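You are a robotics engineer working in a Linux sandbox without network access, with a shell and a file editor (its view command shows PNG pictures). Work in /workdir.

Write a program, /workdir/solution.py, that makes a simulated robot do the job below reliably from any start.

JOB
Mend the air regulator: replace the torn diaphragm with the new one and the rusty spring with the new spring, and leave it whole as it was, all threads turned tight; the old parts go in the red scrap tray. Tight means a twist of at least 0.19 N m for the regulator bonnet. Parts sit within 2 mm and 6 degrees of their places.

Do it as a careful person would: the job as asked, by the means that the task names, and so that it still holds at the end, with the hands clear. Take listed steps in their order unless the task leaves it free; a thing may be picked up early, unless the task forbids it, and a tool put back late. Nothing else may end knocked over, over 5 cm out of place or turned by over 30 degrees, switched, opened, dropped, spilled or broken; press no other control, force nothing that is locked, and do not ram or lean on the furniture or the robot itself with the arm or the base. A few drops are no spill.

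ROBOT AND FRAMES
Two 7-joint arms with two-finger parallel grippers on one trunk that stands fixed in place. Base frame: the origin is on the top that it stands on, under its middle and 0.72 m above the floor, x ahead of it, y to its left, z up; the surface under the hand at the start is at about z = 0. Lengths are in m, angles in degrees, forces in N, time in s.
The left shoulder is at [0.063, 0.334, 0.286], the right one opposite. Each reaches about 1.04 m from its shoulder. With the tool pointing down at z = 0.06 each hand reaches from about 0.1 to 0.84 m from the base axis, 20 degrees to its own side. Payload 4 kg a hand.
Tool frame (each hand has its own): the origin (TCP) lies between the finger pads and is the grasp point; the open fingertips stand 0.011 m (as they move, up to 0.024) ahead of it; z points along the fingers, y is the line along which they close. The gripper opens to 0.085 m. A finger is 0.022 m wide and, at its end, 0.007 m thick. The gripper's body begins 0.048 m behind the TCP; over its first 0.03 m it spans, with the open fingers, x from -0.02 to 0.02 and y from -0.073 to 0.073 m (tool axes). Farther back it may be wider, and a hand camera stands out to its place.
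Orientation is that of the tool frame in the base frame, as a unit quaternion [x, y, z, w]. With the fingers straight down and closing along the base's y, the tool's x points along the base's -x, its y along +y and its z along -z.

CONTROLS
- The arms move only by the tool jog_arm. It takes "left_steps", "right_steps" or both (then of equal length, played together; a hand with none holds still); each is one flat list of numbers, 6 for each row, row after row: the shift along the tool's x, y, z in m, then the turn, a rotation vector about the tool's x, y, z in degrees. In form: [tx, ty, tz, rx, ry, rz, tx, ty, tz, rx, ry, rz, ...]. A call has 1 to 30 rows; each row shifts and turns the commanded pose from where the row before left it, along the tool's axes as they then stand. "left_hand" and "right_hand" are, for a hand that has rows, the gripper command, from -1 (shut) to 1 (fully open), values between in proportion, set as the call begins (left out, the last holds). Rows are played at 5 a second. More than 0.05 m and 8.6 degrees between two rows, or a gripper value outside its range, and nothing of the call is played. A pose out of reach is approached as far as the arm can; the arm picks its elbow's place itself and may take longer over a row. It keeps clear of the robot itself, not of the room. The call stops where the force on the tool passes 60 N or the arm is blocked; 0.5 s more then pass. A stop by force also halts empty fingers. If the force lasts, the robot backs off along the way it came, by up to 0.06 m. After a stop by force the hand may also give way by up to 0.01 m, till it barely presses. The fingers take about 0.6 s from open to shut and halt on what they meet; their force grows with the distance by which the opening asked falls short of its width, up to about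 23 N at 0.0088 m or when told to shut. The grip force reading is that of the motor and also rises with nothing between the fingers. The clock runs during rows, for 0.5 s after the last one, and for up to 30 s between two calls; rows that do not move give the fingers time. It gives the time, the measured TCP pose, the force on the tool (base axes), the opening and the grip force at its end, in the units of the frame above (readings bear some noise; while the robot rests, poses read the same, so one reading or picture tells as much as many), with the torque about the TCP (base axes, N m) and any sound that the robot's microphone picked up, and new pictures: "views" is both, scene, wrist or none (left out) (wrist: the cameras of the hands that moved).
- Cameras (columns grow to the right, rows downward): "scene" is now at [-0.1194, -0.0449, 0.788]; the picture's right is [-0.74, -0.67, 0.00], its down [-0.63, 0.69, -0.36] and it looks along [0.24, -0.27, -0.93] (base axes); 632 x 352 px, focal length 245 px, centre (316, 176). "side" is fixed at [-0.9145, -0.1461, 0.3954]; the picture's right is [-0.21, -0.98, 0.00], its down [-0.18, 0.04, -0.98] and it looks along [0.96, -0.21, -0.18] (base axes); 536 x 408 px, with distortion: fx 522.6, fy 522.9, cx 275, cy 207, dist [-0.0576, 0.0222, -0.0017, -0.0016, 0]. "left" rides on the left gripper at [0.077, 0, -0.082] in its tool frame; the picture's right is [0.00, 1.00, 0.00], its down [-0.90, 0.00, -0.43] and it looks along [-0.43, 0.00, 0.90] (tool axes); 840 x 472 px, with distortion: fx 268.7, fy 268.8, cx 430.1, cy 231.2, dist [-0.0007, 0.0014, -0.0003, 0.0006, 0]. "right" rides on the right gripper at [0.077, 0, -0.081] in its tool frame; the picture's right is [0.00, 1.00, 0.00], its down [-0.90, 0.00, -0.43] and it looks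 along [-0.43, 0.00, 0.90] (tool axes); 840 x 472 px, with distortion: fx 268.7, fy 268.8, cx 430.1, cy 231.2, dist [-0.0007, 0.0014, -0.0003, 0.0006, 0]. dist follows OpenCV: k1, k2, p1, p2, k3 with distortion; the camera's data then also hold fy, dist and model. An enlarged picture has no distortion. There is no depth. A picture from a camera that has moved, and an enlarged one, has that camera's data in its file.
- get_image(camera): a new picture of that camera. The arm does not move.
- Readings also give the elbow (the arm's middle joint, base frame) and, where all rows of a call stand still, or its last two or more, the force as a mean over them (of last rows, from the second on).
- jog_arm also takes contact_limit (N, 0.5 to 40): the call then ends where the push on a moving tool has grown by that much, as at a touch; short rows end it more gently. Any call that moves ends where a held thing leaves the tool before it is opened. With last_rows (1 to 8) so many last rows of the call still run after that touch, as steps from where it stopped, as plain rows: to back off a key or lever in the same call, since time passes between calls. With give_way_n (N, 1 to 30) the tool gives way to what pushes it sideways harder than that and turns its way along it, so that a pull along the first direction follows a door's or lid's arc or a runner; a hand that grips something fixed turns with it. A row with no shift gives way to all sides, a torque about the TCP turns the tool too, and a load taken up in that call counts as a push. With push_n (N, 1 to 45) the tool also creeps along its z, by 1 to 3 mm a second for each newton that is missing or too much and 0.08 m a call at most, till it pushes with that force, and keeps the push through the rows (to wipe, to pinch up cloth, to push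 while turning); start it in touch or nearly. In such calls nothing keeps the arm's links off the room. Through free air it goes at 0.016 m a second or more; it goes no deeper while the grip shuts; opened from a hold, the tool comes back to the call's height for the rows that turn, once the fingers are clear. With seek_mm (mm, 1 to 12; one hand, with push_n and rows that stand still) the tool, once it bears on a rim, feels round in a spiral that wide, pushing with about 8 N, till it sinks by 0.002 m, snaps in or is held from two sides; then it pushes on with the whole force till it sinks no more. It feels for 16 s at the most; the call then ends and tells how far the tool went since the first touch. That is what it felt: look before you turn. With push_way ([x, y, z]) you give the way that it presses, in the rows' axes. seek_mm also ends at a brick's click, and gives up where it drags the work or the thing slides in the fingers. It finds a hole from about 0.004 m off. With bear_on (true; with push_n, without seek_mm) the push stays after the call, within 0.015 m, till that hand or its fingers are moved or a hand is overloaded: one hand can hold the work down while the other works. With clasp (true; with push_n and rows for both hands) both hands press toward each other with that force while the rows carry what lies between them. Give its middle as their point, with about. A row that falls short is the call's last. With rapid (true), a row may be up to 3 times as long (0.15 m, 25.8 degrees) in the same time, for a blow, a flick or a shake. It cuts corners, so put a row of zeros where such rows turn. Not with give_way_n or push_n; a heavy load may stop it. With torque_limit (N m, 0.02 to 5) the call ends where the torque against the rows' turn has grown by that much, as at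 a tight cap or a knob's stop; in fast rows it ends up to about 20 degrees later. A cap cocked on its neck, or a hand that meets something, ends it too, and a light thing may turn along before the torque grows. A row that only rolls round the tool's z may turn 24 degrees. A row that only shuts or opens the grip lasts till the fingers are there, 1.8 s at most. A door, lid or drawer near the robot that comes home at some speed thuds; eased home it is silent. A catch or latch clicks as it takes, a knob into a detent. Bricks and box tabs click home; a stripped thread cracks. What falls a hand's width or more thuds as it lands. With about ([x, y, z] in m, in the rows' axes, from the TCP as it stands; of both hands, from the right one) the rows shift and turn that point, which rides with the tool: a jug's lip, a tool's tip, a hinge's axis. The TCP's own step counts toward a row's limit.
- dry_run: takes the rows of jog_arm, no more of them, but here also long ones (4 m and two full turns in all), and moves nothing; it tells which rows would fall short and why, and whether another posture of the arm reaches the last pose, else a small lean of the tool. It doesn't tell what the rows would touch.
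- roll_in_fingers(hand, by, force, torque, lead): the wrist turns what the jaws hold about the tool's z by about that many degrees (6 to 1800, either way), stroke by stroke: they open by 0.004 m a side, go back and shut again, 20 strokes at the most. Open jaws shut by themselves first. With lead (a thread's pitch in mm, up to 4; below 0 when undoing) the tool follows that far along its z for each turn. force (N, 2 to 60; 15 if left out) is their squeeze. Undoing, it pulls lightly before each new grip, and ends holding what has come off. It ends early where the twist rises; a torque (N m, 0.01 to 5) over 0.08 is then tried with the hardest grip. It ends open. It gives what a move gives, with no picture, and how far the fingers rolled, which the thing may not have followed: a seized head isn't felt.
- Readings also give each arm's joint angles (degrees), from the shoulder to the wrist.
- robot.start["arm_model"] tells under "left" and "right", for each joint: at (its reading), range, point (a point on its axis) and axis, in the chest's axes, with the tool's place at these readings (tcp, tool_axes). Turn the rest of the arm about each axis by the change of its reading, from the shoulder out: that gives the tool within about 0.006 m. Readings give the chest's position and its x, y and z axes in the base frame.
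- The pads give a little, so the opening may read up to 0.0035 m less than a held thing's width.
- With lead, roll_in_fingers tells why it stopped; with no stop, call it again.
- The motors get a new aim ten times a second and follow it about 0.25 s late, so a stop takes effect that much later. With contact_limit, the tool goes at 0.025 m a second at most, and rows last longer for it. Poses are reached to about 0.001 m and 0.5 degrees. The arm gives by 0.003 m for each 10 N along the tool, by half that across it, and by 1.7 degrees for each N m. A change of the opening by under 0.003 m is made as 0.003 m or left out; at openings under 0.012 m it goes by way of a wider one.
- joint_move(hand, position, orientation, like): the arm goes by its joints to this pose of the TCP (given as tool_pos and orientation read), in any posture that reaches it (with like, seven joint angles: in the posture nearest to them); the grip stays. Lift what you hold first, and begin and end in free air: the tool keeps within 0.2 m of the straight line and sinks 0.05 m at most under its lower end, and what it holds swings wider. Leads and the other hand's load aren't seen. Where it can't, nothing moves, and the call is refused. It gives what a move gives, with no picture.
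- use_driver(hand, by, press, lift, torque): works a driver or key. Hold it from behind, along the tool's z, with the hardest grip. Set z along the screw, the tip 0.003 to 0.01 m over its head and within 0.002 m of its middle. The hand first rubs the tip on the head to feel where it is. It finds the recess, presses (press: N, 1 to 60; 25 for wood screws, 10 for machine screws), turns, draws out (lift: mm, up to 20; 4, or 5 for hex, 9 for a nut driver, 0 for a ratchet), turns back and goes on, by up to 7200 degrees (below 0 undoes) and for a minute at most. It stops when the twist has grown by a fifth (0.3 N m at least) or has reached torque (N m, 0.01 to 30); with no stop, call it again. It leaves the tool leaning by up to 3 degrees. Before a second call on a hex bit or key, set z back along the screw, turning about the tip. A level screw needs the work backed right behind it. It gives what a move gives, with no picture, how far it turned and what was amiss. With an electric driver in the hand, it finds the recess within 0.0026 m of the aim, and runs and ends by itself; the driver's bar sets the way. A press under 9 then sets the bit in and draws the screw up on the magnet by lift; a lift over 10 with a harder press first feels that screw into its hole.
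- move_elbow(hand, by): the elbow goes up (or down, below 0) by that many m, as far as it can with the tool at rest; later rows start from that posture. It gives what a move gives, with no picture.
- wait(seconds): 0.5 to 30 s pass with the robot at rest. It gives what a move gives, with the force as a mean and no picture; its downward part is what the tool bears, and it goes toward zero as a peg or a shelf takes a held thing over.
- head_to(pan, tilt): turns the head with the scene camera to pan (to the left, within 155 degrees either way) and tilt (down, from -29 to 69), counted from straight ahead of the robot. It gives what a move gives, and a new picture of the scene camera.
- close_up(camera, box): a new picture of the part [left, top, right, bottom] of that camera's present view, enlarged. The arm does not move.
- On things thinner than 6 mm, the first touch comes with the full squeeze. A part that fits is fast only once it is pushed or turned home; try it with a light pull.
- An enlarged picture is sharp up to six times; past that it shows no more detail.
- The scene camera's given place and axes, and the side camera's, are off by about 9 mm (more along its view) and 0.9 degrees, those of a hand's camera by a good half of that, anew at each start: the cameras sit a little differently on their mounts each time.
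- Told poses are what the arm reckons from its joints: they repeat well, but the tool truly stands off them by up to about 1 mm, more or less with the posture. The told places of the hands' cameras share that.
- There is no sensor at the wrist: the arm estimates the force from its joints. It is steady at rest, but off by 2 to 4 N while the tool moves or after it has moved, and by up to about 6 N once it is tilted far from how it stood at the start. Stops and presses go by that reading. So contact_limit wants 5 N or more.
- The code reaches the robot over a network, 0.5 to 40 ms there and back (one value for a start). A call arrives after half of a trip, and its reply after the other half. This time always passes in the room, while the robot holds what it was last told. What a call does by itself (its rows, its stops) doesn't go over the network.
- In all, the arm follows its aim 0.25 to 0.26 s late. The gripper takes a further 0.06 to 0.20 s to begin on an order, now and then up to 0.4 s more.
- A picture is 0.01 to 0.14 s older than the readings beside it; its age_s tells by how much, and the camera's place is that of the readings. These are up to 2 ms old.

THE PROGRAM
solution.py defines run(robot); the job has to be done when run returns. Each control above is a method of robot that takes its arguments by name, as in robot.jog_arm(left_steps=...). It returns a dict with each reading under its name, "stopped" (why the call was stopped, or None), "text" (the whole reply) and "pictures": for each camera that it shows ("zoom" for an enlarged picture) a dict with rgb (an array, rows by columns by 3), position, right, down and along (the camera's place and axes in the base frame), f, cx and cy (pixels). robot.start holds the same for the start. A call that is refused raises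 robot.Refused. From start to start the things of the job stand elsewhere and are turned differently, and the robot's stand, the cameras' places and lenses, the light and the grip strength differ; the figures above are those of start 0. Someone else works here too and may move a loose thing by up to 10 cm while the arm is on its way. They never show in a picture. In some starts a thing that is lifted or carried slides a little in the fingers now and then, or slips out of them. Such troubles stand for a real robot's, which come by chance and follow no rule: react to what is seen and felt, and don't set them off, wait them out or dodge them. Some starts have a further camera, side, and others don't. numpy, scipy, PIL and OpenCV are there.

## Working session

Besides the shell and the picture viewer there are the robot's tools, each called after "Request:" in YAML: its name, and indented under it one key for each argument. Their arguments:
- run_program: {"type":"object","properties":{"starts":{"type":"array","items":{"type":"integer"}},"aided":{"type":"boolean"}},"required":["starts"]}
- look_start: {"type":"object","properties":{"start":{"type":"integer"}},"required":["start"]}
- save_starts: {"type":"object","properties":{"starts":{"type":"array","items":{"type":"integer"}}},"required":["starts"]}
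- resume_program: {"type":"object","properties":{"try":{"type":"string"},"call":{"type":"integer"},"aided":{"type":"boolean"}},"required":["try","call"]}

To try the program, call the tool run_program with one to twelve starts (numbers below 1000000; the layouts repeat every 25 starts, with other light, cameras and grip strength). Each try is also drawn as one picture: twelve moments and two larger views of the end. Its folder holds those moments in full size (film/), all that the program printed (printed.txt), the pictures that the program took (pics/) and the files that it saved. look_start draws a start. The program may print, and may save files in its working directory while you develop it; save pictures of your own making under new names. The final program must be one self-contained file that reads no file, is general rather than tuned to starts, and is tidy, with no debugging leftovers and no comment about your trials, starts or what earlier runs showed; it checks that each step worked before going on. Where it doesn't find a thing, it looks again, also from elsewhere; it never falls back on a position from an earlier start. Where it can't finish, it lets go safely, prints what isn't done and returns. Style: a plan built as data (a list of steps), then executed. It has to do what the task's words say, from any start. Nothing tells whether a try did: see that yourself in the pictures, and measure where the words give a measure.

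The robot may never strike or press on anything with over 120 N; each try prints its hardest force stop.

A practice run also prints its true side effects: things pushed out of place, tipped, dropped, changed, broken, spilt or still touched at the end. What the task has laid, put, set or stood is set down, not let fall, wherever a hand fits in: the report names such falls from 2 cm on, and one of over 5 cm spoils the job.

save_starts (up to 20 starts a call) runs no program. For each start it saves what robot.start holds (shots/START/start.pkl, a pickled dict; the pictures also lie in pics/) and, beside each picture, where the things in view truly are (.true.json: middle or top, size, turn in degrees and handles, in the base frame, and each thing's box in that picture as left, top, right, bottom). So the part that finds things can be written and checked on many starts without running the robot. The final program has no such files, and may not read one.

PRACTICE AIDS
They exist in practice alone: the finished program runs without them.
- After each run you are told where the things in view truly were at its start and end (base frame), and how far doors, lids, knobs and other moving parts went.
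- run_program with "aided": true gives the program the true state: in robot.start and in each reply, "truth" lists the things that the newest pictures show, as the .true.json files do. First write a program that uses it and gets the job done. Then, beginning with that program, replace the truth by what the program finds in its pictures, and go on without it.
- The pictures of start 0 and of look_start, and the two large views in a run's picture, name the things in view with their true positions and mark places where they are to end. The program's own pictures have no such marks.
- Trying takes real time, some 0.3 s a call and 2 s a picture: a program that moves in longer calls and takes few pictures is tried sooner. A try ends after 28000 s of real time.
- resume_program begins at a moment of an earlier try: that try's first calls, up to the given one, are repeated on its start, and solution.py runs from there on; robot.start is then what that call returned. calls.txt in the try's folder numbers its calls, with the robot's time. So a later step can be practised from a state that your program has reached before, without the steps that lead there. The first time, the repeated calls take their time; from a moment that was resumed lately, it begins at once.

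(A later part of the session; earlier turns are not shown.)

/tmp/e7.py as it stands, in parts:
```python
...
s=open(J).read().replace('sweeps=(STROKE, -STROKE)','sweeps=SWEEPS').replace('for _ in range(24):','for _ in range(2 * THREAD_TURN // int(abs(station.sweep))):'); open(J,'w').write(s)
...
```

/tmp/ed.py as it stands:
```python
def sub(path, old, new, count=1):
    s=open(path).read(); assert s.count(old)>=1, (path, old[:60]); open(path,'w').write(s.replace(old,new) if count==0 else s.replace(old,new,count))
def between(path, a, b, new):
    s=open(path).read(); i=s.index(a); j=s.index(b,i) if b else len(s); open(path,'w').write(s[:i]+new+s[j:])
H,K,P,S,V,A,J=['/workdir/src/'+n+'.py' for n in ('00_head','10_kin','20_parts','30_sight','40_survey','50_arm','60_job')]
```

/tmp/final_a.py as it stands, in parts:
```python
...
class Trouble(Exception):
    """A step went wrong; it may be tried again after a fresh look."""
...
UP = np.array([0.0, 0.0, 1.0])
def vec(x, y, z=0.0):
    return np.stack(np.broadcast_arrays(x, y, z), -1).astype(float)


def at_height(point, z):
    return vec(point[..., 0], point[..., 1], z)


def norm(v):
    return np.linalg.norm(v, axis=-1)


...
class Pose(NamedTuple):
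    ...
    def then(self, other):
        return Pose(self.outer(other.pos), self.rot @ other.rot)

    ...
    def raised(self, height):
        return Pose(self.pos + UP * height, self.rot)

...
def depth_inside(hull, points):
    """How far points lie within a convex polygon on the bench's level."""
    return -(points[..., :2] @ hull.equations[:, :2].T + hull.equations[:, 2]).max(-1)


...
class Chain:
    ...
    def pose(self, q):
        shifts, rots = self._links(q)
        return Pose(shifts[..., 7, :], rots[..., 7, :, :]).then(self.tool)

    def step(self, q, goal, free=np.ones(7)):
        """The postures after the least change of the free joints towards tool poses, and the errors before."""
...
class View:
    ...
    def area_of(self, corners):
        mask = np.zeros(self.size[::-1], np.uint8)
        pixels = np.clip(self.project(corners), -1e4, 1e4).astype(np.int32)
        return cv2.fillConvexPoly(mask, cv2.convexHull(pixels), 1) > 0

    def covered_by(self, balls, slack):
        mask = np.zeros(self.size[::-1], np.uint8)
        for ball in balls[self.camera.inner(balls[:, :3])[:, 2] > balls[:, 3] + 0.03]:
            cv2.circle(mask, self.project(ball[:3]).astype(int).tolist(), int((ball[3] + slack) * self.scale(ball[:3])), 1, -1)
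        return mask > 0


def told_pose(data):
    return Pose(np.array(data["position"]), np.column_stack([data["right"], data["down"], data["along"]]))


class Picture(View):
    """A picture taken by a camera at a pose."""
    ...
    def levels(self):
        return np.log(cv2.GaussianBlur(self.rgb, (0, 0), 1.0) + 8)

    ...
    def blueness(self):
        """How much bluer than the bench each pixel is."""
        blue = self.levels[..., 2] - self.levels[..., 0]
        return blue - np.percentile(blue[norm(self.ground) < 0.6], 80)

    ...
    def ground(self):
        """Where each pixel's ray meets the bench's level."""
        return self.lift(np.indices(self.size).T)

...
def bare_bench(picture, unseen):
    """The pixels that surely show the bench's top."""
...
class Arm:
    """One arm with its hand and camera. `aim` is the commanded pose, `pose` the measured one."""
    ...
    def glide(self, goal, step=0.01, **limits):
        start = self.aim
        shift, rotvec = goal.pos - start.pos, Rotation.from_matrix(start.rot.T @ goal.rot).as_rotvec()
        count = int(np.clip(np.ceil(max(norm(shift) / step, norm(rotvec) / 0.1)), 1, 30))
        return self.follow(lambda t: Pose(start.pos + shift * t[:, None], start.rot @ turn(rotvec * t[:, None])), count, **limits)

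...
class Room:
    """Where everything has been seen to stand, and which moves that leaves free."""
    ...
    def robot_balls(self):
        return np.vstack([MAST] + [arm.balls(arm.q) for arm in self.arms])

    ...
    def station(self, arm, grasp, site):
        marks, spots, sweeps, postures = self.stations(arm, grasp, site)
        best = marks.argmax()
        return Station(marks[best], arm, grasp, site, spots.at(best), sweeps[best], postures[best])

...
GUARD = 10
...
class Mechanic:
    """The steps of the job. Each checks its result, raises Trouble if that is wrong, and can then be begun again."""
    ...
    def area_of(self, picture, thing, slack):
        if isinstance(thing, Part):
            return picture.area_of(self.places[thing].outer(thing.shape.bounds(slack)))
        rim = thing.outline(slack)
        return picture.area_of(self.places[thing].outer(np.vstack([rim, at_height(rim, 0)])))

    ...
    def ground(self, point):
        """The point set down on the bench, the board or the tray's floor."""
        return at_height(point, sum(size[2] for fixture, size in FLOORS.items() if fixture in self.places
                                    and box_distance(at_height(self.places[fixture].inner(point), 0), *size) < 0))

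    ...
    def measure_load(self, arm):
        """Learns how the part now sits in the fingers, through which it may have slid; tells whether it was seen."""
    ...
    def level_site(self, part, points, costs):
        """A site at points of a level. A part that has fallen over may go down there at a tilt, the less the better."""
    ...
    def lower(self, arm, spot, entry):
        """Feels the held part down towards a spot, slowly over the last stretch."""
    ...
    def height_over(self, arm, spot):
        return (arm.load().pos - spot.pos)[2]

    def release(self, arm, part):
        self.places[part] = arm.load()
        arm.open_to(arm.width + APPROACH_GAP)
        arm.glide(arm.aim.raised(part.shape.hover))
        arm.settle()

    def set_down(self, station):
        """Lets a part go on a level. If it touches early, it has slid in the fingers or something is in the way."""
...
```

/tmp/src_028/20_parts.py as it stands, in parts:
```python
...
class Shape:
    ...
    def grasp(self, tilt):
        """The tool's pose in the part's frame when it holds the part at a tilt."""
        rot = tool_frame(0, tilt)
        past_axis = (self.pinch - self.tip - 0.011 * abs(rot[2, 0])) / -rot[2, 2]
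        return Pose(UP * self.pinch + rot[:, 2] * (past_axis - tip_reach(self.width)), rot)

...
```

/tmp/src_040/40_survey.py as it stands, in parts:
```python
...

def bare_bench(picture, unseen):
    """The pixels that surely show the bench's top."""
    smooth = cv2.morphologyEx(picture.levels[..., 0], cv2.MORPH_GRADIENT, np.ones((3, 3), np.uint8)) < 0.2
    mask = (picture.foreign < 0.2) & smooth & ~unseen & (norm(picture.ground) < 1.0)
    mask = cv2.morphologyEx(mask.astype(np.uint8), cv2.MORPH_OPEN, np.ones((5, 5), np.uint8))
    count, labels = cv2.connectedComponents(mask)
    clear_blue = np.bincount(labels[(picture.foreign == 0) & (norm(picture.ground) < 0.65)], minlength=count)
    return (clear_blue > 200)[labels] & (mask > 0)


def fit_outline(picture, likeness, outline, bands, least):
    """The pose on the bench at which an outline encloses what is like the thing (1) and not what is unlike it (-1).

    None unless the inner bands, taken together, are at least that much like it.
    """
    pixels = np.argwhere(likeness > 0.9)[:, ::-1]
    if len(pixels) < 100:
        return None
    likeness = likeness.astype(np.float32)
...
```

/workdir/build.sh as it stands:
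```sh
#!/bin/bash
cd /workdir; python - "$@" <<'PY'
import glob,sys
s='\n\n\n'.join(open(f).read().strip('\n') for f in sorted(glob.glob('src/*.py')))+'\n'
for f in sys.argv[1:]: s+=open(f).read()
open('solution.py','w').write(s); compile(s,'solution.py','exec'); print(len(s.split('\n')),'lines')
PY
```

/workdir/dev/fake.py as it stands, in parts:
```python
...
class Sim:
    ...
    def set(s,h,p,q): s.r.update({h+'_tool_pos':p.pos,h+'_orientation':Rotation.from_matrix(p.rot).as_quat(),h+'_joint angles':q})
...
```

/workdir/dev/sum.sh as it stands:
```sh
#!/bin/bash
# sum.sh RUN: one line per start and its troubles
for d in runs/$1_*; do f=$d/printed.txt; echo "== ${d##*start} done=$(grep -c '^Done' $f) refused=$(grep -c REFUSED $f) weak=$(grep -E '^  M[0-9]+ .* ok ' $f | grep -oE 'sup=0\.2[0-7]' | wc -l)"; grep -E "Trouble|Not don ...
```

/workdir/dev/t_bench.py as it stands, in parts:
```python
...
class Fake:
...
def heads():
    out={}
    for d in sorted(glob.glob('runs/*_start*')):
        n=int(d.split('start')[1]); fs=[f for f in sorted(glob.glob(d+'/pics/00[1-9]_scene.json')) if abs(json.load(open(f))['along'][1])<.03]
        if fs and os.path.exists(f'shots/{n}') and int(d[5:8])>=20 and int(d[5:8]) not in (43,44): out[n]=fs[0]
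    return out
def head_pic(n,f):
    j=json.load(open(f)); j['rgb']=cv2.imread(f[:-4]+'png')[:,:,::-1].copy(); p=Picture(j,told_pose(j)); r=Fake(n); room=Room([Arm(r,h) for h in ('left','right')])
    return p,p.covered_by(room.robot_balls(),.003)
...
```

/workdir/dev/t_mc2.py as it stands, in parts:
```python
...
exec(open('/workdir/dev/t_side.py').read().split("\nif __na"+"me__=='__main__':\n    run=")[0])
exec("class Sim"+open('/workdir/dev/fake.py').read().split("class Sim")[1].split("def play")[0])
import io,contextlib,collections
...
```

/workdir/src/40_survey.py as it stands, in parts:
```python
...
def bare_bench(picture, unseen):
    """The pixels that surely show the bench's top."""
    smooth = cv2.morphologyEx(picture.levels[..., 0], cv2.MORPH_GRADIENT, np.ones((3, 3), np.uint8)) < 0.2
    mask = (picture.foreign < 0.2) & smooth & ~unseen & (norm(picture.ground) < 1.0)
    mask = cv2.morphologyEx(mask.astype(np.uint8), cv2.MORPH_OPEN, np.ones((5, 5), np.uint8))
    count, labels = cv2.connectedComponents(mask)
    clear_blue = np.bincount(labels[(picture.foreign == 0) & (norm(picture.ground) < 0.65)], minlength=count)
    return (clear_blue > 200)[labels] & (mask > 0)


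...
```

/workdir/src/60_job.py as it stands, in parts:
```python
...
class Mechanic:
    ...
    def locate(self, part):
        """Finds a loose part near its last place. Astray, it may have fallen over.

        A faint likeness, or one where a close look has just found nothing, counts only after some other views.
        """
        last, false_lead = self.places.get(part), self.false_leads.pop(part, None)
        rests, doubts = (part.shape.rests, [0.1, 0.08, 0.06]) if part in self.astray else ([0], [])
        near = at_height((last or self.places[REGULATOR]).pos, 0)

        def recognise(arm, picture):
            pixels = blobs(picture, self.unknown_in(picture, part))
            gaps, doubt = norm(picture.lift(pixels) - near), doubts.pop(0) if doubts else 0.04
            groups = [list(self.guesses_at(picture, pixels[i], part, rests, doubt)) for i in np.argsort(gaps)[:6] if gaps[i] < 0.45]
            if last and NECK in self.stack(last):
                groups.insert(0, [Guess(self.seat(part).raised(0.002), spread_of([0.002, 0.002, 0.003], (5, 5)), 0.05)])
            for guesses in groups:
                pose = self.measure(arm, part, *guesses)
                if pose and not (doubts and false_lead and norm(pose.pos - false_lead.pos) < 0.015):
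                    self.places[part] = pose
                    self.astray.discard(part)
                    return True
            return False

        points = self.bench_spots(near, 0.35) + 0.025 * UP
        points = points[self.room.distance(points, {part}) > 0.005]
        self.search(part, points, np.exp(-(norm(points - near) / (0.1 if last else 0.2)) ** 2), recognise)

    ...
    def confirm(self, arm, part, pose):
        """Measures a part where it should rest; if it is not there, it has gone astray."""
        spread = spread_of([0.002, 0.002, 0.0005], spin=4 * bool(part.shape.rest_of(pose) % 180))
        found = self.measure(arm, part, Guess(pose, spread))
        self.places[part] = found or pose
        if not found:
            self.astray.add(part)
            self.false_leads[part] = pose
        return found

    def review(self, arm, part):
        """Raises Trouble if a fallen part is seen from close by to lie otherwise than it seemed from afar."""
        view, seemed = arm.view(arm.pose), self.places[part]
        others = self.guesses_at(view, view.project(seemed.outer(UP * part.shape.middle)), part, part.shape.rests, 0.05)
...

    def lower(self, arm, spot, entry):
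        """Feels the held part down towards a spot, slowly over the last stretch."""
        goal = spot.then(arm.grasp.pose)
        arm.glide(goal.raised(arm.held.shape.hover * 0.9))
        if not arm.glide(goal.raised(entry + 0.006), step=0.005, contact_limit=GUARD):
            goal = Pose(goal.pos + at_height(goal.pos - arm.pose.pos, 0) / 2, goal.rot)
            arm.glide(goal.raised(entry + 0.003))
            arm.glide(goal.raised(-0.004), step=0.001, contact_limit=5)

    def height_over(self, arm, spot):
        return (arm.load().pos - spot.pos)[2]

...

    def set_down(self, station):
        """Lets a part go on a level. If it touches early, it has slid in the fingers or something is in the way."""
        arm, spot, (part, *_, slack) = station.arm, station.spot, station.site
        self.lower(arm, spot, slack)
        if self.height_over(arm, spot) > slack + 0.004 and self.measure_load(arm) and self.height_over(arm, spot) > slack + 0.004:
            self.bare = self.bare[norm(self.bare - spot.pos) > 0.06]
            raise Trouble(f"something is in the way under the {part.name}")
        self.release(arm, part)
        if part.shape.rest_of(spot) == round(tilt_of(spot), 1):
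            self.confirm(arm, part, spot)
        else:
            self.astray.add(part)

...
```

View /tmp/m.png

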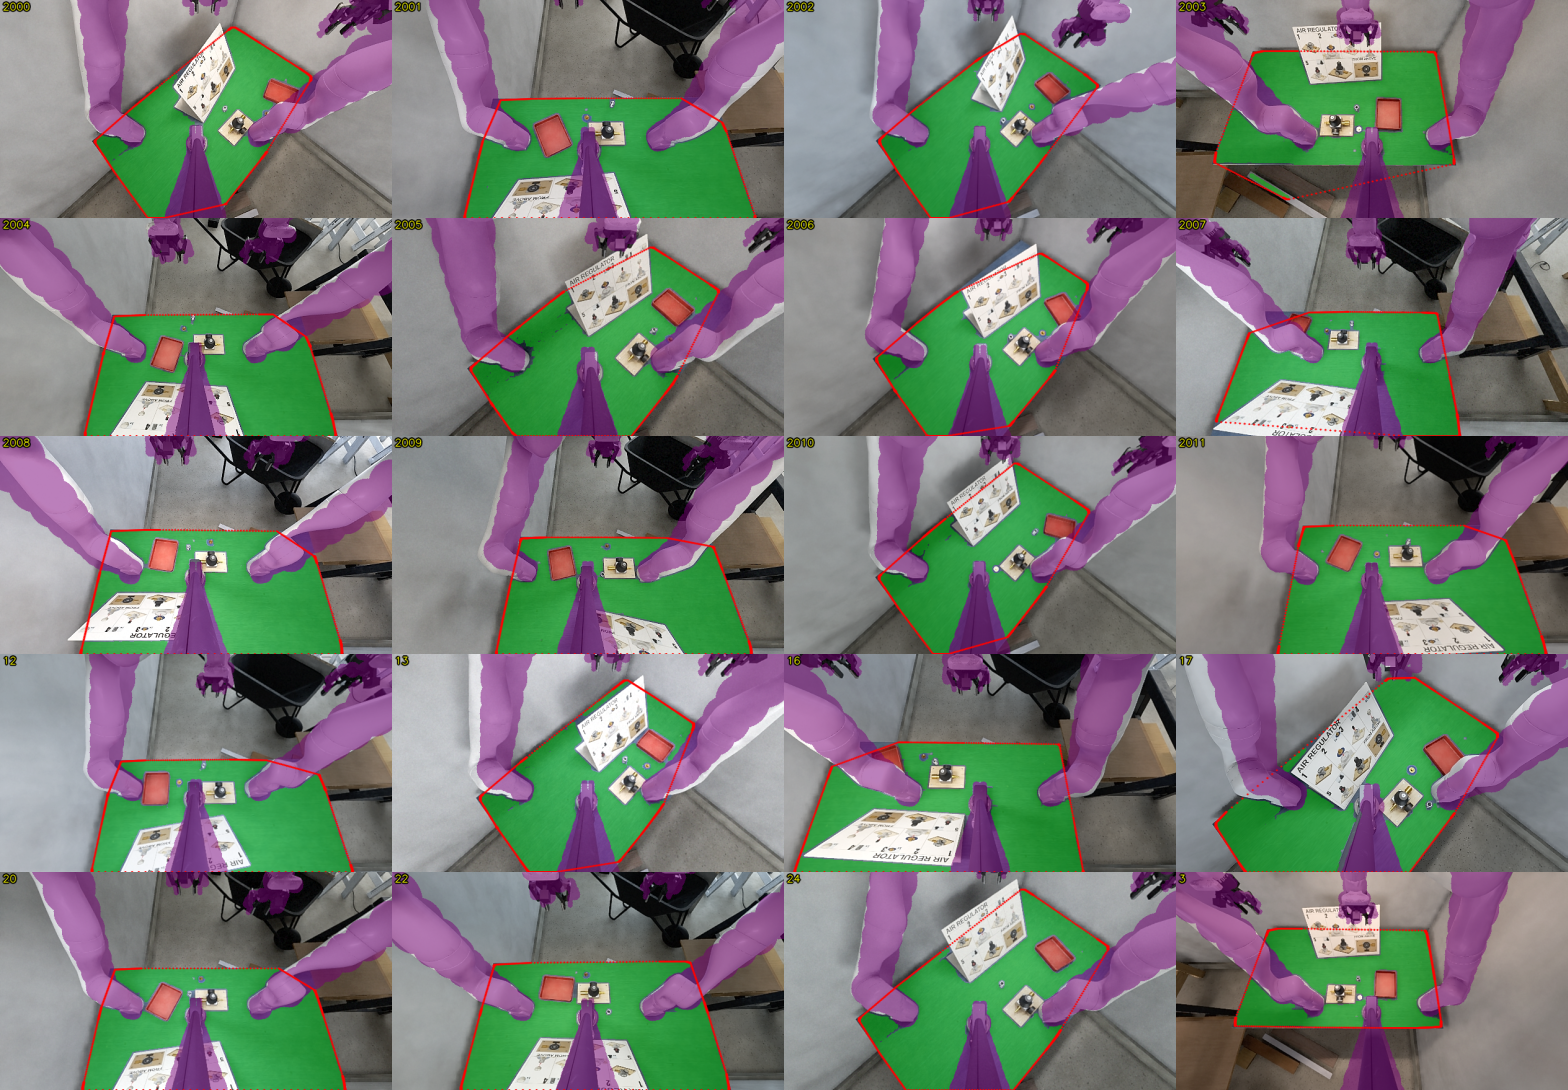

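```bash
cd /workdir && export OMP_NUM_THREADS=1 OPENBLAS_NUM_THREADS=1 && cat > dev/t_bench2.py <<'EOF'
exec(open('/workdir/dev/t_bench.py').read().split("\nif __na"+"me__")[0])
def all_pics():
    for n,f in sorted(heads().items()): yield (n,'h'),*head_pic(n,f)
    for n in sorted(map(int,os.listdir('shots'))):
        r=Fake(n); d=r.start['pictures']['scene']; p=Picture(d,told_pose(d)); room=Room([Arm(r,h) for h in ('left','right')]); yield (n,'s'),p,p.covered_by(room.robot_balls(),.003)
if __name__=='__main__':
    rows=[]
    for k,p,un in all_pics():
        m=bare_bench(p,un); c,lab=cv2.connectedComponents(m.astype(np.uint8)); sz=np.bincount(lab.ravel()); sz[0]=0; main=lab==sz.argmax(); col=np.median(p.levels[main],0)
        hull=ConvexHull(p.ground[main][:,:2]); A=p.area_of(p.ground[main])
        for i in range(1,c):
            if i!=sz.argmax():
                a=lab==i; d=np.median(p.levels[a],0)-col; add=p.area_of(p.ground[main|a])&~A
                rows.append((k,sz[i],np.median(p.blueness[a]),d.mean(),d[2]-d[0],d[1]-(d[0]+d[2])/2,-depth_inside(hull,p.ground[a]).min(),(add&~un&~m).sum()/max(add.sum(),1),p.ground[a].mean(0)[:2].round(2)))
    print(len(rows))
    for r in sorted(rows,key=lambda r:r[2])[:14]+[None]+sorted(rows,key=lambda r:-r[7]*(r[6]>.04))[:12]:
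        print(r and f"{r[0]} n={r[1]} blue={r[2]:.2f} bright={r[3]:.2f} b-r={r[4]:.2f} g={r[5]:.2f} out={r[6]:.2f} junk={r[7]:.2f} {r[8]}")
EOF
python dev/t_bench2.py
```

```text
56
(2003, 'h') n=530 blue=-0.17 bright=-0.08 b-r=-0.18 g=-0.02 out=0.36 junk=0.35 [-0.18  0.48]
(1025, 's') n=267 blue=-0.13 bright=-0.61 b-r=-0.14 g=-0.03 out=0.08 junk=0.89 [-0.42 -0.05]
(16, 'h') n=4082 blue=-0.06 bright=0.17 b-r=-0.04 g=0.00 out=0.07 junk=0.20 [-0.25  0.5 ]
(1019, 's') n=261 blue=-0.04 bright=0.17 b-r=-0.04 g=0.01 out=0.00 junk=0.25 [-0.39 -0.18]
(16, 's') n=16086 blue=-0.04 bright=0.16 b-r=-0.05 g=0.00 out=0.55 junk=0.38 [-0.19  0.53]
(1142, 's') n=7031 blue=-0.04 bright=0.18 b-r=-0.09 g=0.00 out=0.86 junk=0.52 [ 0.35 -0.18]
(1007, 's') n=1259 blue=-0.04 bright=0.05 b-r=-0.04 g=0.00 out=0.08 junk=0.68 [-0.32  0.61]
(2008, 'h') n=2774 blue=-0.04 bright=0.06 b-r=-0.03 g=0.00 out=0.16 junk=0.48 [-0.29  0.32]
(2008, 's') n=6521 blue=-0.03 bright=0.09 b-r=-0.03 g=0.01 out=0.23 junk=0.37 [-0.32  0.31]
(1017, 's') n=8984 blue=-0.03 bright=0.34 b-r=-0.08 g=-0.00 out=0.81 junk=0.48 [ 0.37 -0.26]
(0, 'h') n=17910 blue=-0.03 bright=0.30 b-r=-0.05 g=-0.00 out=0.75 junk=0.32 [ 0.26 -0.27]
(1017, 's') n=4337 blue=-0.02 bright=0.29 b-r=-0.06 g=-0.00 out=0.42 junk=0.18 [-0.13 -0.16]
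(1008, 's') n=6700 blue=-0.02 bright=0.15 b-r=-0.01 g=-0.00 out=0.23 junk=0.42 [-0.36  0.26]
(2009, 'h') n=20157 blue=-0.01 bright=0.06 b-r=-0.05 g=-0.01 out=0.55 junk=0.21 [-0.04  0.16]
None
(1167, 's') n=391 blue=0.07 bright=-0.66 b-r=0.02 g=0.01 out=0.41 junk=0.94 [0.21 0.37]
(13, 'h') n=706 blue=0.03 bright=-0.26 b-r=0.02 g=-0.01 out=0.49 junk=0.91 [ 0.7  -0.13]
(1025, 's') n=267 blue=-0.13 bright=-0.61 b-r=-0.14 g=-0.03 out=0.08 junk=0.89 [-0.42 -0.05]
(1042, 's') n=1643 blue=0.06 bright=-0.56 b-r=0.04 g=0.00 out=0.31 junk=0.79 [0.04 0.23]
(17, 's') n=535 blue=0.15 bright=-0.68 b-r=0.12 g=0.00 out=0.19 junk=0.78 [0.04 0.21]
(1117, 's') n=2549 blue=0.09 bright=-0.54 b-r=0.06 g=-0.01 out=0.36 junk=0.76 [0.07 0.25]
(17, 'h') n=469 blue=0.04 bright=-0.60 b-r=0.04 g=0.02 out=0.39 junk=0.74 [0.22 0.37]
(1067, 's') n=2461 blue=0.06 bright=-0.36 b-r=0.04 g=0.00 out=0.40 junk=0.72 [0.03 0.25]
(13, 's') n=2489 blue=0.01 bright=-0.00 b-r=0.01 g=-0.00 out=0.43 junk=0.70 [ 0.55 -0.47]
(1007, 's') n=1259 blue=-0.04 bright=0.05 b-r=-0.04 g=0.00 out=0.08 junk=0.68 [-0.32  0.61]
(1025, 's') n=3671 blue=0.05 bright=-0.36 b-r=0.03 g=-0.01 out=0.26 junk=0.67 [0.19 0.13]
(1013, 's') n=2117 blue=0.00 bright=-0.04 b-r=0.00 g=-0.00 out=0.42 junk=0.65 [ 0.54 -0.51]
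```

```bash
cd /workdir && cp -r src /tmp/src_042 && cat > /tmp/e2.py <<'EOF'
exec(open('/tmp/ed.py').read())
sub(V,'''    """The pixels that surely show the bench's top."""''','''    """The pixels that surely show the bench's top; a patch that is only faintly blue may be something on the floor."""''')
sub(V,"labels[(picture.foreign == 0) & (norm","labels[(picture.blueness > -0.07) & (norm")
between(J,"    def lower(self, arm, spot, entry):","    def height_over",'''    def lower(self, arm, spot, entry):
        """Feels the held part down towards a spot, slowly over the last stretch; tells whether it touched."""
        goal = spot.then(arm.grasp.pose)
        arm.glide(goal.raised(arm.held.shape.hover * 0.9))
        if arm.glide(goal.raised(entry + 0.006), step=0.005, contact_limit=GUARD):
            return True
        goal = Pose(goal.pos + at_height(goal.pos - arm.pose.pos, 0) / 2, goal.rot)
        arm.glide(goal.raised(entry + 0.003))
        return arm.glide(goal.raised(-0.009), step=0.001, contact_limit=5)

''')
between(J,"    def set_down(self, station):","        self.release(arm, part)\n        if part.shape.rest_of",'''    def set_down(self, station):
        """Lets a part go once it is felt to bear on a level. Touching early, it has slid or something is in the way."""
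        arm, spot, (part, *_, slack) = station.arm, station.spot, station.site
        touched = self.lower(arm, spot, slack)
        early = self.height_over(arm, spot) > slack + 0.004 and self.measure_load(arm) and self.height_over(arm, spot) > slack + 0.004
        if early or not touched:
            self.bare = self.bare[norm(self.bare - spot.pos) > 0.06]
            raise Trouble(f"there is no level footing under the {part.name}")
''')
sub(J,'''            self.astray.add(part)
            raise Trouble(f"the fingers missed the {part.name}")''','''            self.distrust(part, place)
            raise Trouble(f"the fingers missed the {part.name}")''')
sub(J,'''        if not found:
            self.astray.add(part)
            self.false_leads[part] = pose
        return found
''','''        if not found:
            self.distrust(part, pose)
        return found

    def distrust(self, part, pose):
        self.astray.add(part)
        self.false_leads[part] = pose
''')
sub(J,"A faint likeness, or one where a close look has just found nothing, counts","A faint likeness, or one where a close look or a grip has just found nothing, counts")
EOF
python /tmp/e2.py; export OMP_NUM_THREADS=1 OPENBLAS_NUM_THREADS=1; cat > dev/t_bench3.py <<'EOF'
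exec(open('/workdir/dev/t_bench2.py').read().split("\nif __na"+"me__=='__main__':\n    rows")[0])
new=bare_bench; s=open('/tmp/src_042/40_survey.py').read(); exec(s[s.index('def bare_bench'):s.index('def fit_outline')]); old=bare_bench; n=0
for k,p,un in all_pics():
    a,b=old(p,un),new(p,un); n+=1
    if (a!=b).any(): print(k,(a&~b).sum(),p.ground[a&~b].mean(0)[:2].round(2),'hull area',*[round(ConvexHull(p.ground[m][:,:2]).volume,3) for m in (a,b)])
print(n,'pictures')
EOF
python dev/t_bench3.py; sed -n '/class Sim/,/def play/p' dev/fake.py | head -50
```

```text
(13, 'h') 706 [ 0.7  -0.13] hull area 0.794 0.736
(2003, 'h') 530 [-0.18  0.48] hull area 0.909 0.823
(7, 's') 781 [-0.36  0.6 ] hull area 0.71 0.684
(1013, 's') 2117 [ 0.54 -0.51] hull area 0.632 0.421
(1025, 's') 267 [-0.42 -0.05] hull area 0.603 0.581
(1142, 's') 231 [0.19 0.39] hull area 0.632 0.632
130 pictures
class Sim:
    Refused=KeyError
    def __init__(s,n):
        s.start=pickle.load(open(f'shots/{n}/start.pkl','rb')); s.r=dict(s.start,stopped=None); s.t=0; s.swings=0
    def jog_arm(s,**k):
        h='left' if 'left_steps' in k else 'right'; arm=[a for a in s.m.arms if a.hand==h][0]; rows=np.reshape(k[h+'_steps'],(-1,6))
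        assert norm(rows[:,:3]).max()<=.05 and norm(rows[:,3:]).max()<=8.6 and len(rows)<=30
        p=arm.pose; q=arm.q[None]
        if 'torque_limit' in k and s.bump():
            p=p.changed(np.r_[rows[0,:3],np.radians(rows[0,3:])]); s.set(h,p,arm.chain.step(q,Pose(p.pos[None],p.rot[None]))[0][0]); return dict(s.r,stopped='torque')
        for w in rows:
            p=p.changed(np.r_[w[:3],np.radians(w[3:])])
            for _ in range(3): q,e=arm.chain.step(q,Pose(p.pos[None],p.rot[None]))
        s.t+=.5+.2*len(rows); s.set(h,p,q[0])
        if h+'_hand' in k: s.r[h+'_width']=(k[h+'_hand']+1)/2*.085 or s.w
        return dict(s.r,stopped=None)
    def bump(s): return s.m.threaded>1040
    def set(s,h,p,q): s.r.update({h+'_tool_pos':p.pos,h+'_orientation':Rotation.from_matrix(p.rot).as_quat(),h+'_joint angles':q})
    def joint_move(s,hand,position,orientation,like):
        s.t+=abs(np.array(like)-s.r[hand+'_joint angles']).max()/19+.7; s.swings+=1
        s.set(hand,Pose(np.array(position),Rotation.from_quat(orientation).as_matrix()),np.array(like)); return s.r
    def wait(s,seconds): return s.r
def play(n):
```

```bash
cd /workdir && cat > /tmp/e3.py <<'EOF'
exec(open('/tmp/ed.py').read())
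between(V,"    clear_blue = np.bincount(","\n\n\ndef fit_outline",'''    near = np.bincount(labels[(picture.foreign == 0) & (norm(picture.ground) < 0.65)], minlength=count) > 200
    blue = np.bincount(labels.ravel(), picture.blueness.ravel() + 0.09) > 0
    return (near & blue)[labels] & (mask > 0)''')
sub('/workdir/dev/fake.py',"        return dict(s.r,stopped=None)\n    def bump","        return dict(s.r,stopped='touch' if k.get('contact_limit')==5 and s.touch(h,arm) else None)\n    def touch(s,h,arm):\n        p=Pose(np.array(s.r[h+'_tool_pos']),Rotation.from_quat(s.r[h+'_orientation']).as_matrix()).raised(.009); q=s.r[h+'_joint angles'][None]\n        for _ in range(3): q,e=arm.chain.step(q,Pose(p.pos[None],p.rot[None]))\n        s.set(h,p,q[0]); return True\n    def bump")
EOF
python /tmp/e3.py; export OMP_NUM_THREADS=1 OPENBLAS_NUM_THREADS=1; python dev/t_bench3.py; timeout 400 python dev/fake.py 3 0 1 2>&1 | tail -8 | cut -c1-200
cat > dev/edge.py <<'EOF'


# test hook: the first free site lies beyond the bench's rear edge (layout 3)
_fs = Mechanic.free_site
def _free_site(self, part, first=[1]):
    if first and first.pop():
        pts = vec(-0.13, np.array([0.14, 0.16, 0.185, 0.2]))
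        return self.level_site(part, pts, np.zeros(len(pts)))
    return _fs(self, part)
Mechanic.free_site = _free_site
EOF
./build.sh dev/logger.py dev/edge.py
```

```text
(2003, 'h') 530 [-0.18  0.48] hull area 0.909 0.823
(1025, 's') 267 [-0.42 -0.05] hull area 0.603 0.581
130 pictures
3 r-0:0.84 r-0:0.95 r10:0.98 r20:0.95 r20:0.87 r-0:0.97 r-0:0.99 r-0:0.95 r-0:0.95 noroute 0 sim 424s swings 29 cpu 7
0 l40:0.62 l10:0.93 l30:0.94 r30:0.48 l-30:0.92 l10:0.96 l10:0.96 l10:0.82 r40:0.43 noroute 0 sim 494s swings 40 cpu 8
1 l10:0.89 l20:0.95 r20:0.82 r10:0.79 l-0:0.92 l-0:0.98 l-0:0.75 l10:0.93 l-0:0.94 noroute 0 sim 472s swings 36 cpu 9
1785 lines
```

```bash
cd /workdir && python - <<'EOF'
s=open('dev/edge.py').read()
s=s.replace("        pts = vec(","        self.room.walls = ConvexHull(np.vstack([self.room.walls.points, [[-0.35, 0.0], [-0.35, 0.45]]]))\n        pts = vec(")
open('dev/edge.py','w').write(s)
EOF
./build.sh dev/logger.py dev/edge.py
```

```text
1786 lines
```

Request:
run_program:
  starts: [2003,53]
  aided: true

```text
start 2003: the program ran to its end; ended at 594 s after 349 calls; force stops 0; side effects: none; picture: runs/046_start2003/film.png
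truly, at the start (base frame, m): new diaphragm middle [0.094, 0.07, 0.009], turned 48.0 degrees; new spring middle [0.207, 0.083, 0.017], turned -87.0 degrees; regulator bonnet middle [0.12, 0.185, 0.094], turned -90.0 degrees; scrap top [0.177, -0.088, 0.004], turned -93.0 degrees; regulator leaflet middle [0.482, 0.165, 0.133], turned -85.0 degrees; red scrap tray middle [0.177, -0.088, 0.015], turned -93.0 degrees
truly, at the end (base frame, m): new diaphragm middle [0.12, 0.185, 0.072], turned 18.0 degrees; regulator bonnet middle [0.12, 0.185, 0.094], turned 57.0 degrees; torn diaphragm middle [0.157, -0.087, 0.013], turned -60.0 degrees; rusty spring middle [0.217, -0.089, 0.021], turned -91.0 degrees; scrap top [0.177, -0.088, 0.004], turned -93.0 degrees
0 tiltNone @594
END regulator leaflet [0.482, 0.165, 0.133] z[0.0, 0.265] yaw-85.0 tilt0 @580
END red scrap tray [0.177, -0.088, 0.015] z[0.0, 0.03] yaw-93.0 tilt0 @580
END torn diaphragm [0.157, -0.087, 0.013] z[0.004, 0.022] yaw-60.0 tilt0 @594
END rusty spring [0.217, -0.089, 0.021] z[0.004, 0.038] yaw-91.0 tilt0 @594
END spring button [0.12, 0.184, 0.103] z[0.095, 0.111] yaw-100.0 tilt0 @414

start 53: the program ran to its end; ended at 590 s after 350 calls; force stops 0; side effects: none; picture: runs/046_start53/film.png
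truly, at the start (base frame, m): new diaphragm middle [0.094, 0.07, 0.009], turned 48.0 degrees; new spring middle [0.207, 0.083, 0.017], turned -87.0 degrees; regulator bonnet middle [0.12, 0.185, 0.094], turned -90.0 degrees; scrap top [0.177, -0.088, 0.004], turned -93.0 degrees; regulator leaflet middle [0.482, 0.164, 0.133], turned -85.0 degrees
truly, at the end (base frame, m): new spring middle [0.12, 0.185, 0.084], turned -86.0 degrees; regulator bonnet middle [0.12, 0.185, 0.094], turned 104.0 degrees; torn diaphragm middle [0.158, -0.087, 0.013], turned -60.0 degrees; rusty spring middle [0.219, -0.119, 0.021], turned -93.0 degrees; scrap top [0.177, -0.088, 0.004], turned -93.0 degrees
.0 tiltNone @590
END regulator leaflet [0.482, 0.164, 0.133] z[0.0, 0.265] yaw-85.0 tilt0 @577
END red scrap tray [0.177, -0.088, 0.015] z[0.0, 0.03] yaw-93.0 tilt0 @577
END torn diaphragm [0.158, -0.087, 0.013] z[0.004, 0.022] yaw-60.0 tilt0 @590
END rusty spring [0.219, -0.119, 0.021] z[0.004, 0.038] yaw-93.0 tilt0 @590
END spring button [0.12, 0.185, 0.103] z[0.095, 0.111] yaw-99.0 tilt0 @413
```

```bash
cd /workdir && dev/sum.sh 046; grep -h -A1 "'contact_limit': 5}" runs/046_start*/printed.txt | grep -v '^--' | sed -E 's/T=\[[^]]*\]//; s/\{[^}]*\}//' | cut -c1-135; grep -h "^END" runs/046_start*/printed.txt | grep -E "new|button|bonnet" | cut -c1-90
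```

```text
== 2003 done=18 refused=0 weak=1
Trouble lay the bonnet aside: the hand cannot bring the regulator bonnet to its place.
== 53 done=18 refused=0 weak=1
Trouble lay the bonnet aside: the hand cannot bring the regulator bonnet to its place.
  #97 198.3 jog_a r n12  p=[0.2586 0.2233 0.0569] yaw=30.0 tilt=0.6 F=[-0.3, -2.6, 1.9]  w=0.0347 g=35.1 STOP stopped in row 5 (right h
  left 0.0011
  #120 228.6 jog_a r n12  p=[0.2026 0.3441 0.0329] yaw=-20.0 tilt=9.0 F=[1.3, -1.0, 2.5]  w=0.0221 g=34.8 STOP stopped in row 9 (right 
  left 0.0007
  #144 264.6 jog_a r n12  p=[ 0.2168 -0.089   0.0432] yaw=20.0 tilt=10.1 F=[-0.5, -1.5, 2.1]  w=0.0199 g=34.8 STOP stopped in row 7 (ri
  left -0.0002
  #167 294.5 jog_a r n12  p=[ 0.1576 -0.0859  0.0361] yaw=39.4 tilt=9.7 F=[0.6, -0.5, 2.8]  w=0.0137 g=34.5 STOP stopped in row 6 (righ
  left 0.0002
  #192 326.5 jog_a r n19  p=[0.1225 0.1862 0.0971] yaw=20.1 tilt=19.3 F=[0.7, -2.6, -0.1]  w=0.014 g=34.9 STOP stopped in row 14 (right
  left -0.0001
  #219 364.9 jog_a r n27  p=[0.1188 0.185  0.111 ] yaw=-10.1 tilt=0.7 F=[1.5, -1.7, 0.7]  w=0.0207 g=35.0 STOP stopped in row 14 (right
  left 0.0065
  #247 406.3 jog_a r n19  p=[0.1206 0.184  0.128 ] yaw=-10.1 tilt=9.2 F=[1.2, -1.9, 3.6]  w=0.0221 g=35.1 STOP stopped in row 12 (right
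  left 0.0003
  #271 437.2 jog_a r n20  p=[0.1183 0.1849 0.118 ] yaw=-0.2 tilt=-0.1 F=[0.3, -2.5, 1.5]  w=0.0347 g=34.6 STOP stopped in row 12 (right
  left 0.0008
  #98 199.3 jog_a r n13  p=[0.2612 0.2252 0.0607] yaw=40.2 tilt=1.1 F=[1.5, -2.2, 2.5]  w=0.0338 g=35.9 STOP stopped in row 8 (right ha
  left -0.0001
  #121 230.4 jog_a r n13  p=[0.2234 0.3444 0.0322] yaw=-19.9 tilt=9.7 F=[1.1, -0.9, 2.0]  w=0.022 g=36.6 STOP stopped in row 8 (right h
  left -0.0000
  #145 267.7 jog_a r n13  p=[ 0.2172 -0.0899  0.0436] yaw=19.8 tilt=9.4 F=[0.3, -0.2, 3.6]  w=0.0201 g=36.7 STOP stopped in row 5 (righ
  left 0.0002
  #168 297.6 jog_a r n12  p=[ 0.1588 -0.0859  0.0366] yaw=40.0 tilt=9.9 F=[0.7, -0.4, 2.9]  w=0.0137 g=36.9 STOP stopped in row 5 (righ
  left 0.0002
  #193 329.5 jog_a r n19  p=[0.1236 0.1857 0.0964] yaw=20.1 tilt=19.1 F=[-0.2, -1.2, 3.4]  w=0.0137 g=37.0 STOP stopped in row 13 (righ
  left 0.0002
  #220 369.5 jog_a r n28  p=[0.12   0.1851 0.1046] yaw=-10.0 tilt=0.7 F=[-0.8, 0.1, 2.8]  w=0.0209 g=37.1 STOP stopped in row 22 (right
  left -0.0001
  #247 404.7 jog_a r n20  p=[0.1219 0.185  0.1304] yaw=-20.0 tilt=9.7 F=[0.8, -0.7, 2.7]  w=0.0217 g=36.6 STOP stopped in row 14 (right
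  left -0.0002
  #272 436.7 jog_a r n20  p=[0.1202 0.185  0.1178] yaw=-10.1 tilt=0.1 F=[1.9, 0.3, 3.8]  w=0.035 g=36.5 STOP stopped in row 11 (right h
  left 0.0011
END new diaphragm [0.12, 0.185, 0.072] z[0.063, 0.081] yaw18.0 tilt0 @594
END new spring [0.12, 0.184, 0.084] z[0.067, 0.101] yaw-82.0 tilt0 @594
END regulator bonnet [0.12, 0.185, 0.094] z[0.057, 0.131] yaw57.0 tilt0 @594
END spring button [0.12, 0.184, 0.103] z[0.095, 0.111] yaw-100.0 tilt0 @414
END new diaphragm [0.12, 0.185, 0.072] z[0.063, 0.081] yaw12.0 tilt0 @590
END new spring [0.12, 0.185, 0.084] z[0.067, 0.101] yaw-86.0 tilt0 @590
END regulator bonnet [0.12, 0.185, 0.094] z[0.057, 0.131] yaw104.0 tilt0 @590
END spring button [0.12, 0.185, 0.103] z[0.095, 0.111] yaw-99.0 tilt0 @413
```

```bash
cd /workdir && cat > dev/edge.py <<'EOF'


# test hook: each part's first site floats above the true level
_ls = Mechanic.level_site
def _level_site(self, part, points, costs, seen=set()):
    if part not in seen:
        seen.add(part); points = points + 0.02 * UP
    return _ls(self, part, points, costs)
Mechanic.level_site = _level_site
EOF
./build.sh dev/logger.py dev/edge.py
```

```text
1784 lines
```

Request:
run_program:
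  starts: [2003,51]
  aided: true

```text
start 2003: the program ran to its end; ended at 734 s after 446 calls; force stops 0; side effects: none; picture: runs/047_start2003/film.png
truly, at the start (base frame, m): new diaphragm middle [0.094, 0.07, 0.009], turned 48.0 degrees; new spring middle [0.207, 0.083, 0.017], turned -87.0 degrees; regulator bonnet middle [0.12, 0.185, 0.094], turned -90.0 degrees; scrap top [0.177, -0.088, 0.004], turned -93.0 degrees; regulator leaflet middle [0.482, 0.165, 0.133], turned -85.0 degrees; red scrap tray middle [0.177, -0.088, 0.015], turned -93.0 degrees
truly, at the end (base frame, m): new diaphragm middle [0.12, 0.185, 0.072], turned 18.0 degrees; regulator bonnet middle [0.12, 0.185, 0.094], turned 77.0 degrees; torn diaphragm middle [0.137, -0.086, 0.013], turned -80.0 degrees; rusty spring middle [0.196, -0.088, 0.021], turned -28.0 degrees; scrap top [0.177, -0.088, 0.004], turned -93.0 degrees
0 tiltNone @734
END regulator leaflet [0.482, 0.165, 0.133] z[0.0, 0.265] yaw-85.0 tilt0 @720
END red scrap tray [0.177, -0.088, 0.015] z[0.0, 0.03] yaw-93.0 tilt0 @720
END torn diaphragm [0.137, -0.086, 0.013] z[0.004, 0.022] yaw-80.0 tilt0 @734
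END rusty spring [0.196, -0.088, 0.021] z[0.004, 0.038] yaw-28.0 tilt0 @734
END spring button [0.12, 0.185, 0.103] z[0.095, 0.111] yaw-130.0 tilt0 @734

start 51: the program ran to its end; ended at 814 s after 502 calls; force stops 0; side effects: none; picture: runs/047_start51/film.png
truly, at the start (base frame, m): new diaphragm middle [0.172, 0.01, 0.009], turned 39.0 degrees; new spring middle [0.239, -0.121, 0.017], turned 103.0 degrees; regulator bonnet middle [0.08, -0.085, 0.094], turned 90.0 degrees; scrap top [0.08, 0.174, 0.004], turned 116.0 degrees
truly, at the end (base frame, m): new diaphragm middle [0.08, -0.085, 0.072], turned 69.0 degrees; new spring middle [0.08, -0.085, 0.084], turned 103.0 degrees; spring button middle [0.08, -0.085, 0.103], turned 113.0 degrees; regulator bonnet middle [0.08, -0.085, 0.094], turned 35.0 degrees; torn diaphragm middle [0.037, 0.173, 0.013], turned -20.0 degrees; rusty spring middle [0.083, 0.174, 0.021], turned 52.0 degrees; scrap top [0.08, 0.174, 0.004], turned 116.0 degrees
w116.0 tiltNone @814
END red scrap tray [0.08, 0.174, 0.015] z[0.0, 0.03] yaw116.0 tilt0 @805
END regulator leaflet [-0.201, 0.095, 0.133] z[0.0, 0.265] yaw93.0 tilt0 @805
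END torn diaphragm [0.037, 0.173, 0.013] z[0.004, 0.022] yaw-20.0 tilt0 @814
END rusty spring [0.083, 0.174, 0.021] z[0.004, 0.038] yaw52.0 tilt0 @814
END spring button [0.08, -0.085, 0.103] z[0.095, 0.111] yaw113.0 tilt0 @814
```

```bash
cd /workdir; dev/sum.sh 047; grep -h "^END" runs/047_start*/printed.txt | grep -E "new|button|bonnet" | cut -c1-90; diff -r /tmp/src_042 src
```

```text
== 2003 done=18 refused=0 weak=1
Trouble lay the bonnet aside: there is no level footing under the regulator bonnet.
Trouble lay the spring button aside: there is no level footing under the spring button.
Trouble scrap the rusty spring: there is no level footing under the rusty spring.
Trouble scrap the torn diaphragm: there is no level footing under the torn diaphragm.
== 51 done=18 refused=0 weak=1
Trouble unscrew the bonnet: the regulator bonnet slipped in the fingers.
Trouble lay the bonnet aside: there is no level footing under the regulator bonnet.
Trouble lay the spring button aside: there is no level footing under the spring button.
Trouble scrap the rusty spring: there is no level footing under the rusty spring.
Trouble scrap the torn diaphragm: there is no level footing under the torn diaphragm.
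Trouble put the spring button back: the spring button slipped in the fingers.
END new diaphragm [0.12, 0.185, 0.072] z[0.063, 0.081] yaw18.0 tilt0 @734
END new spring [0.12, 0.186, 0.084] z[0.067, 0.101] yaw-77.0 tilt0 @734
END regulator bonnet [0.12, 0.185, 0.094] z[0.057, 0.131] yaw77.0 tilt0 @734
END spring button [0.12, 0.185, 0.103] z[0.095, 0.111] yaw-130.0 tilt0 @734
END new diaphragm [0.08, -0.085, 0.072] z[0.063, 0.081] yaw69.0 tilt0 @814
END new spring [0.08, -0.085, 0.084] z[0.067, 0.101] yaw103.0 tilt0 @814
END regulator bonnet [0.08, -0.085, 0.094] z[0.057, 0.131] yaw35.0 tilt0 @814
END spring button [0.08, -0.085, 0.103] z[0.095, 0.111] yaw113.0 tilt0 @814
diff -r /tmp/src_042/40_survey.py src/40_survey.py
4c4
<     """The pixels that surely show the bench's top."""
---
>     """The pixels that surely show the bench's top; a patch that is only faintly blue may be something on the floor."""
9,10c9,11
<     clear_blue = np.bincount(labels[(picture.foreign == 0) & (norm(picture.ground) < 0.65)], minlength=count)
<     return (clear_blue > 200)[labels] & (mask > 0)
---
>     near = np.bincount(labels[(picture.foreign == 0) & (norm(picture.ground) < 0.65)], minlength=count) > 200
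>     blue = np.bincount(labels.ravel(), picture.blueness.ravel() + 0.09) > 0
>     return (near & blue)[labels] & (mask > 0)
diff -r /tmp/src_042/60_job.py src/60_job.py
138c138
<         A faint likeness, or one where a close look has just found nothing, counts only after some other views.
---
>         A faint likeness, or one where a close look or a grip has just found nothing, counts only after some other views.
182,183c182
<             self.astray.add(part)
<             self.false_leads[part] = pose
---
>             self.distrust(part, pose)
185a185,188
>     def distrust(self, part, pose):
>         self.astray.add(part)
>         self.false_leads[part] = pose
> 
304c307
<             self.astray.add(part)
---
>             self.distrust(part, place)
350c353
<         """Feels the held part down towards a spot, slowly over the last stretch."""
---
>         """Feels the held part down towards a spot, slowly over the last stretch; tells whether it touched."""
353,356c356,360
<         if not arm.glide(goal.raised(entry + 0.006), step=0.005, contact_limit=GUARD):
<             goal = Pose(goal.pos + at_height(goal.pos - arm.pose.pos, 0) / 2, goal.rot)
<             arm.glide(goal.raised(entry + 0.003))
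<             arm.glide(goal.raised(-0.004), step=0.001, contact_limit=5)
---
>         if arm.glide(goal.raised(entry + 0.006), step=0.005, contact_limit=GUARD):
>             return True
>         goal = Pose(goal.pos + at_height(goal.pos - arm.pose.pos, 0) / 2, goal.rot)
>         arm.glide(goal.raised(entry + 0.003))
>         return arm.glide(goal.raised(-0.009), step=0.001, contact_limit=5)
368c372
<         """Lets a part go on a level. If it touches early, it has slid in the fingers or something is in the way."""
---
>         """Lets a part go once it is felt to bear on a level. Touching early, it has slid or something is in the way."""
370,371c374,376
<         self.lower(arm, spot, slack)
<         if self.height_over(arm, spot) > slack + 0.004 and self.measure_load(arm) and self.height_over(arm, spot) > slack + 0.004:
---
>         touched = self.lower(arm, spot, slack)
>         early = self.height_over(arm, spot) > slack + 0.004 and self.measure_load(arm) and self.height_over(arm, spot) > slack + 0.004
>         if early or not touched:
373c378
<             raise Trouble(f"something is in the way under the {part.name}")
---
>             raise Trouble(f"there is no level footing under the {part.name}")
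```

```bash
cd /workdir && cat dev/dropper1.py; ./build.sh dev/logger.py dev/dropper1.py
```

```text
# ======================= development only: lets one part fall on its way, to practise the recovery
DROP = dict(rng=None, armed=False)
_swing, _attempt = Arm.swing, attempt
def attempt(mechanic, words, step, *arguments):
    if DROP['rng'] is None:
        DROP['rng'] = np.random.default_rng(int(abs(mechanic.robot.start['pictures']['scene']['rgb'].sum())) + DROP_SEED)
        DROP['words'] = DROP['rng'].choice(DROP_STEPS)
    DROP['armed'] = words == DROP['words']
    return _attempt(mechanic, words, step, *arguments)
def _drop_swing(self, q, goal=None):
    rng = DROP['rng']
    if self.held and DROP['armed'] and (goal is not None or rng.random() < 0.5):
        DROP['armed'] = False; part = self.held
        _swing(self, self.q + (q - self.q) * rng.uniform(0.25, 1.0))
        j = lambda rows, **k: self.robot.jog_arm(**{f"{self.hand}_steps": np.ravel(rows).tolist()}, **{f"{self.hand}_{a}": b for a, b in k.items()})
        row = np.array([0, 0, 0, rng.uniform(-4, 4), rng.choice([-1, 1]) * rng.uniform(2, 5), 0])
        j([row] * 4); print(f"  DROP {part.name} from {self.load().pos}")
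        j([[0] * 6] * 3, hand=2 * (self.width + 0.02) / FULL_OPENING - 1)
        self.note(j([-row] * 4 + [[0] * 6], hand=-1))
    return _swing(self, q, goal)
Arm.swing = _drop_swing
DROP_SEED = 1
DROP_STEPS = ["lay the bonnet aside", "lay the spring button aside", "fit the new diaphragm", "fit the new spring"]
1800 lines
```

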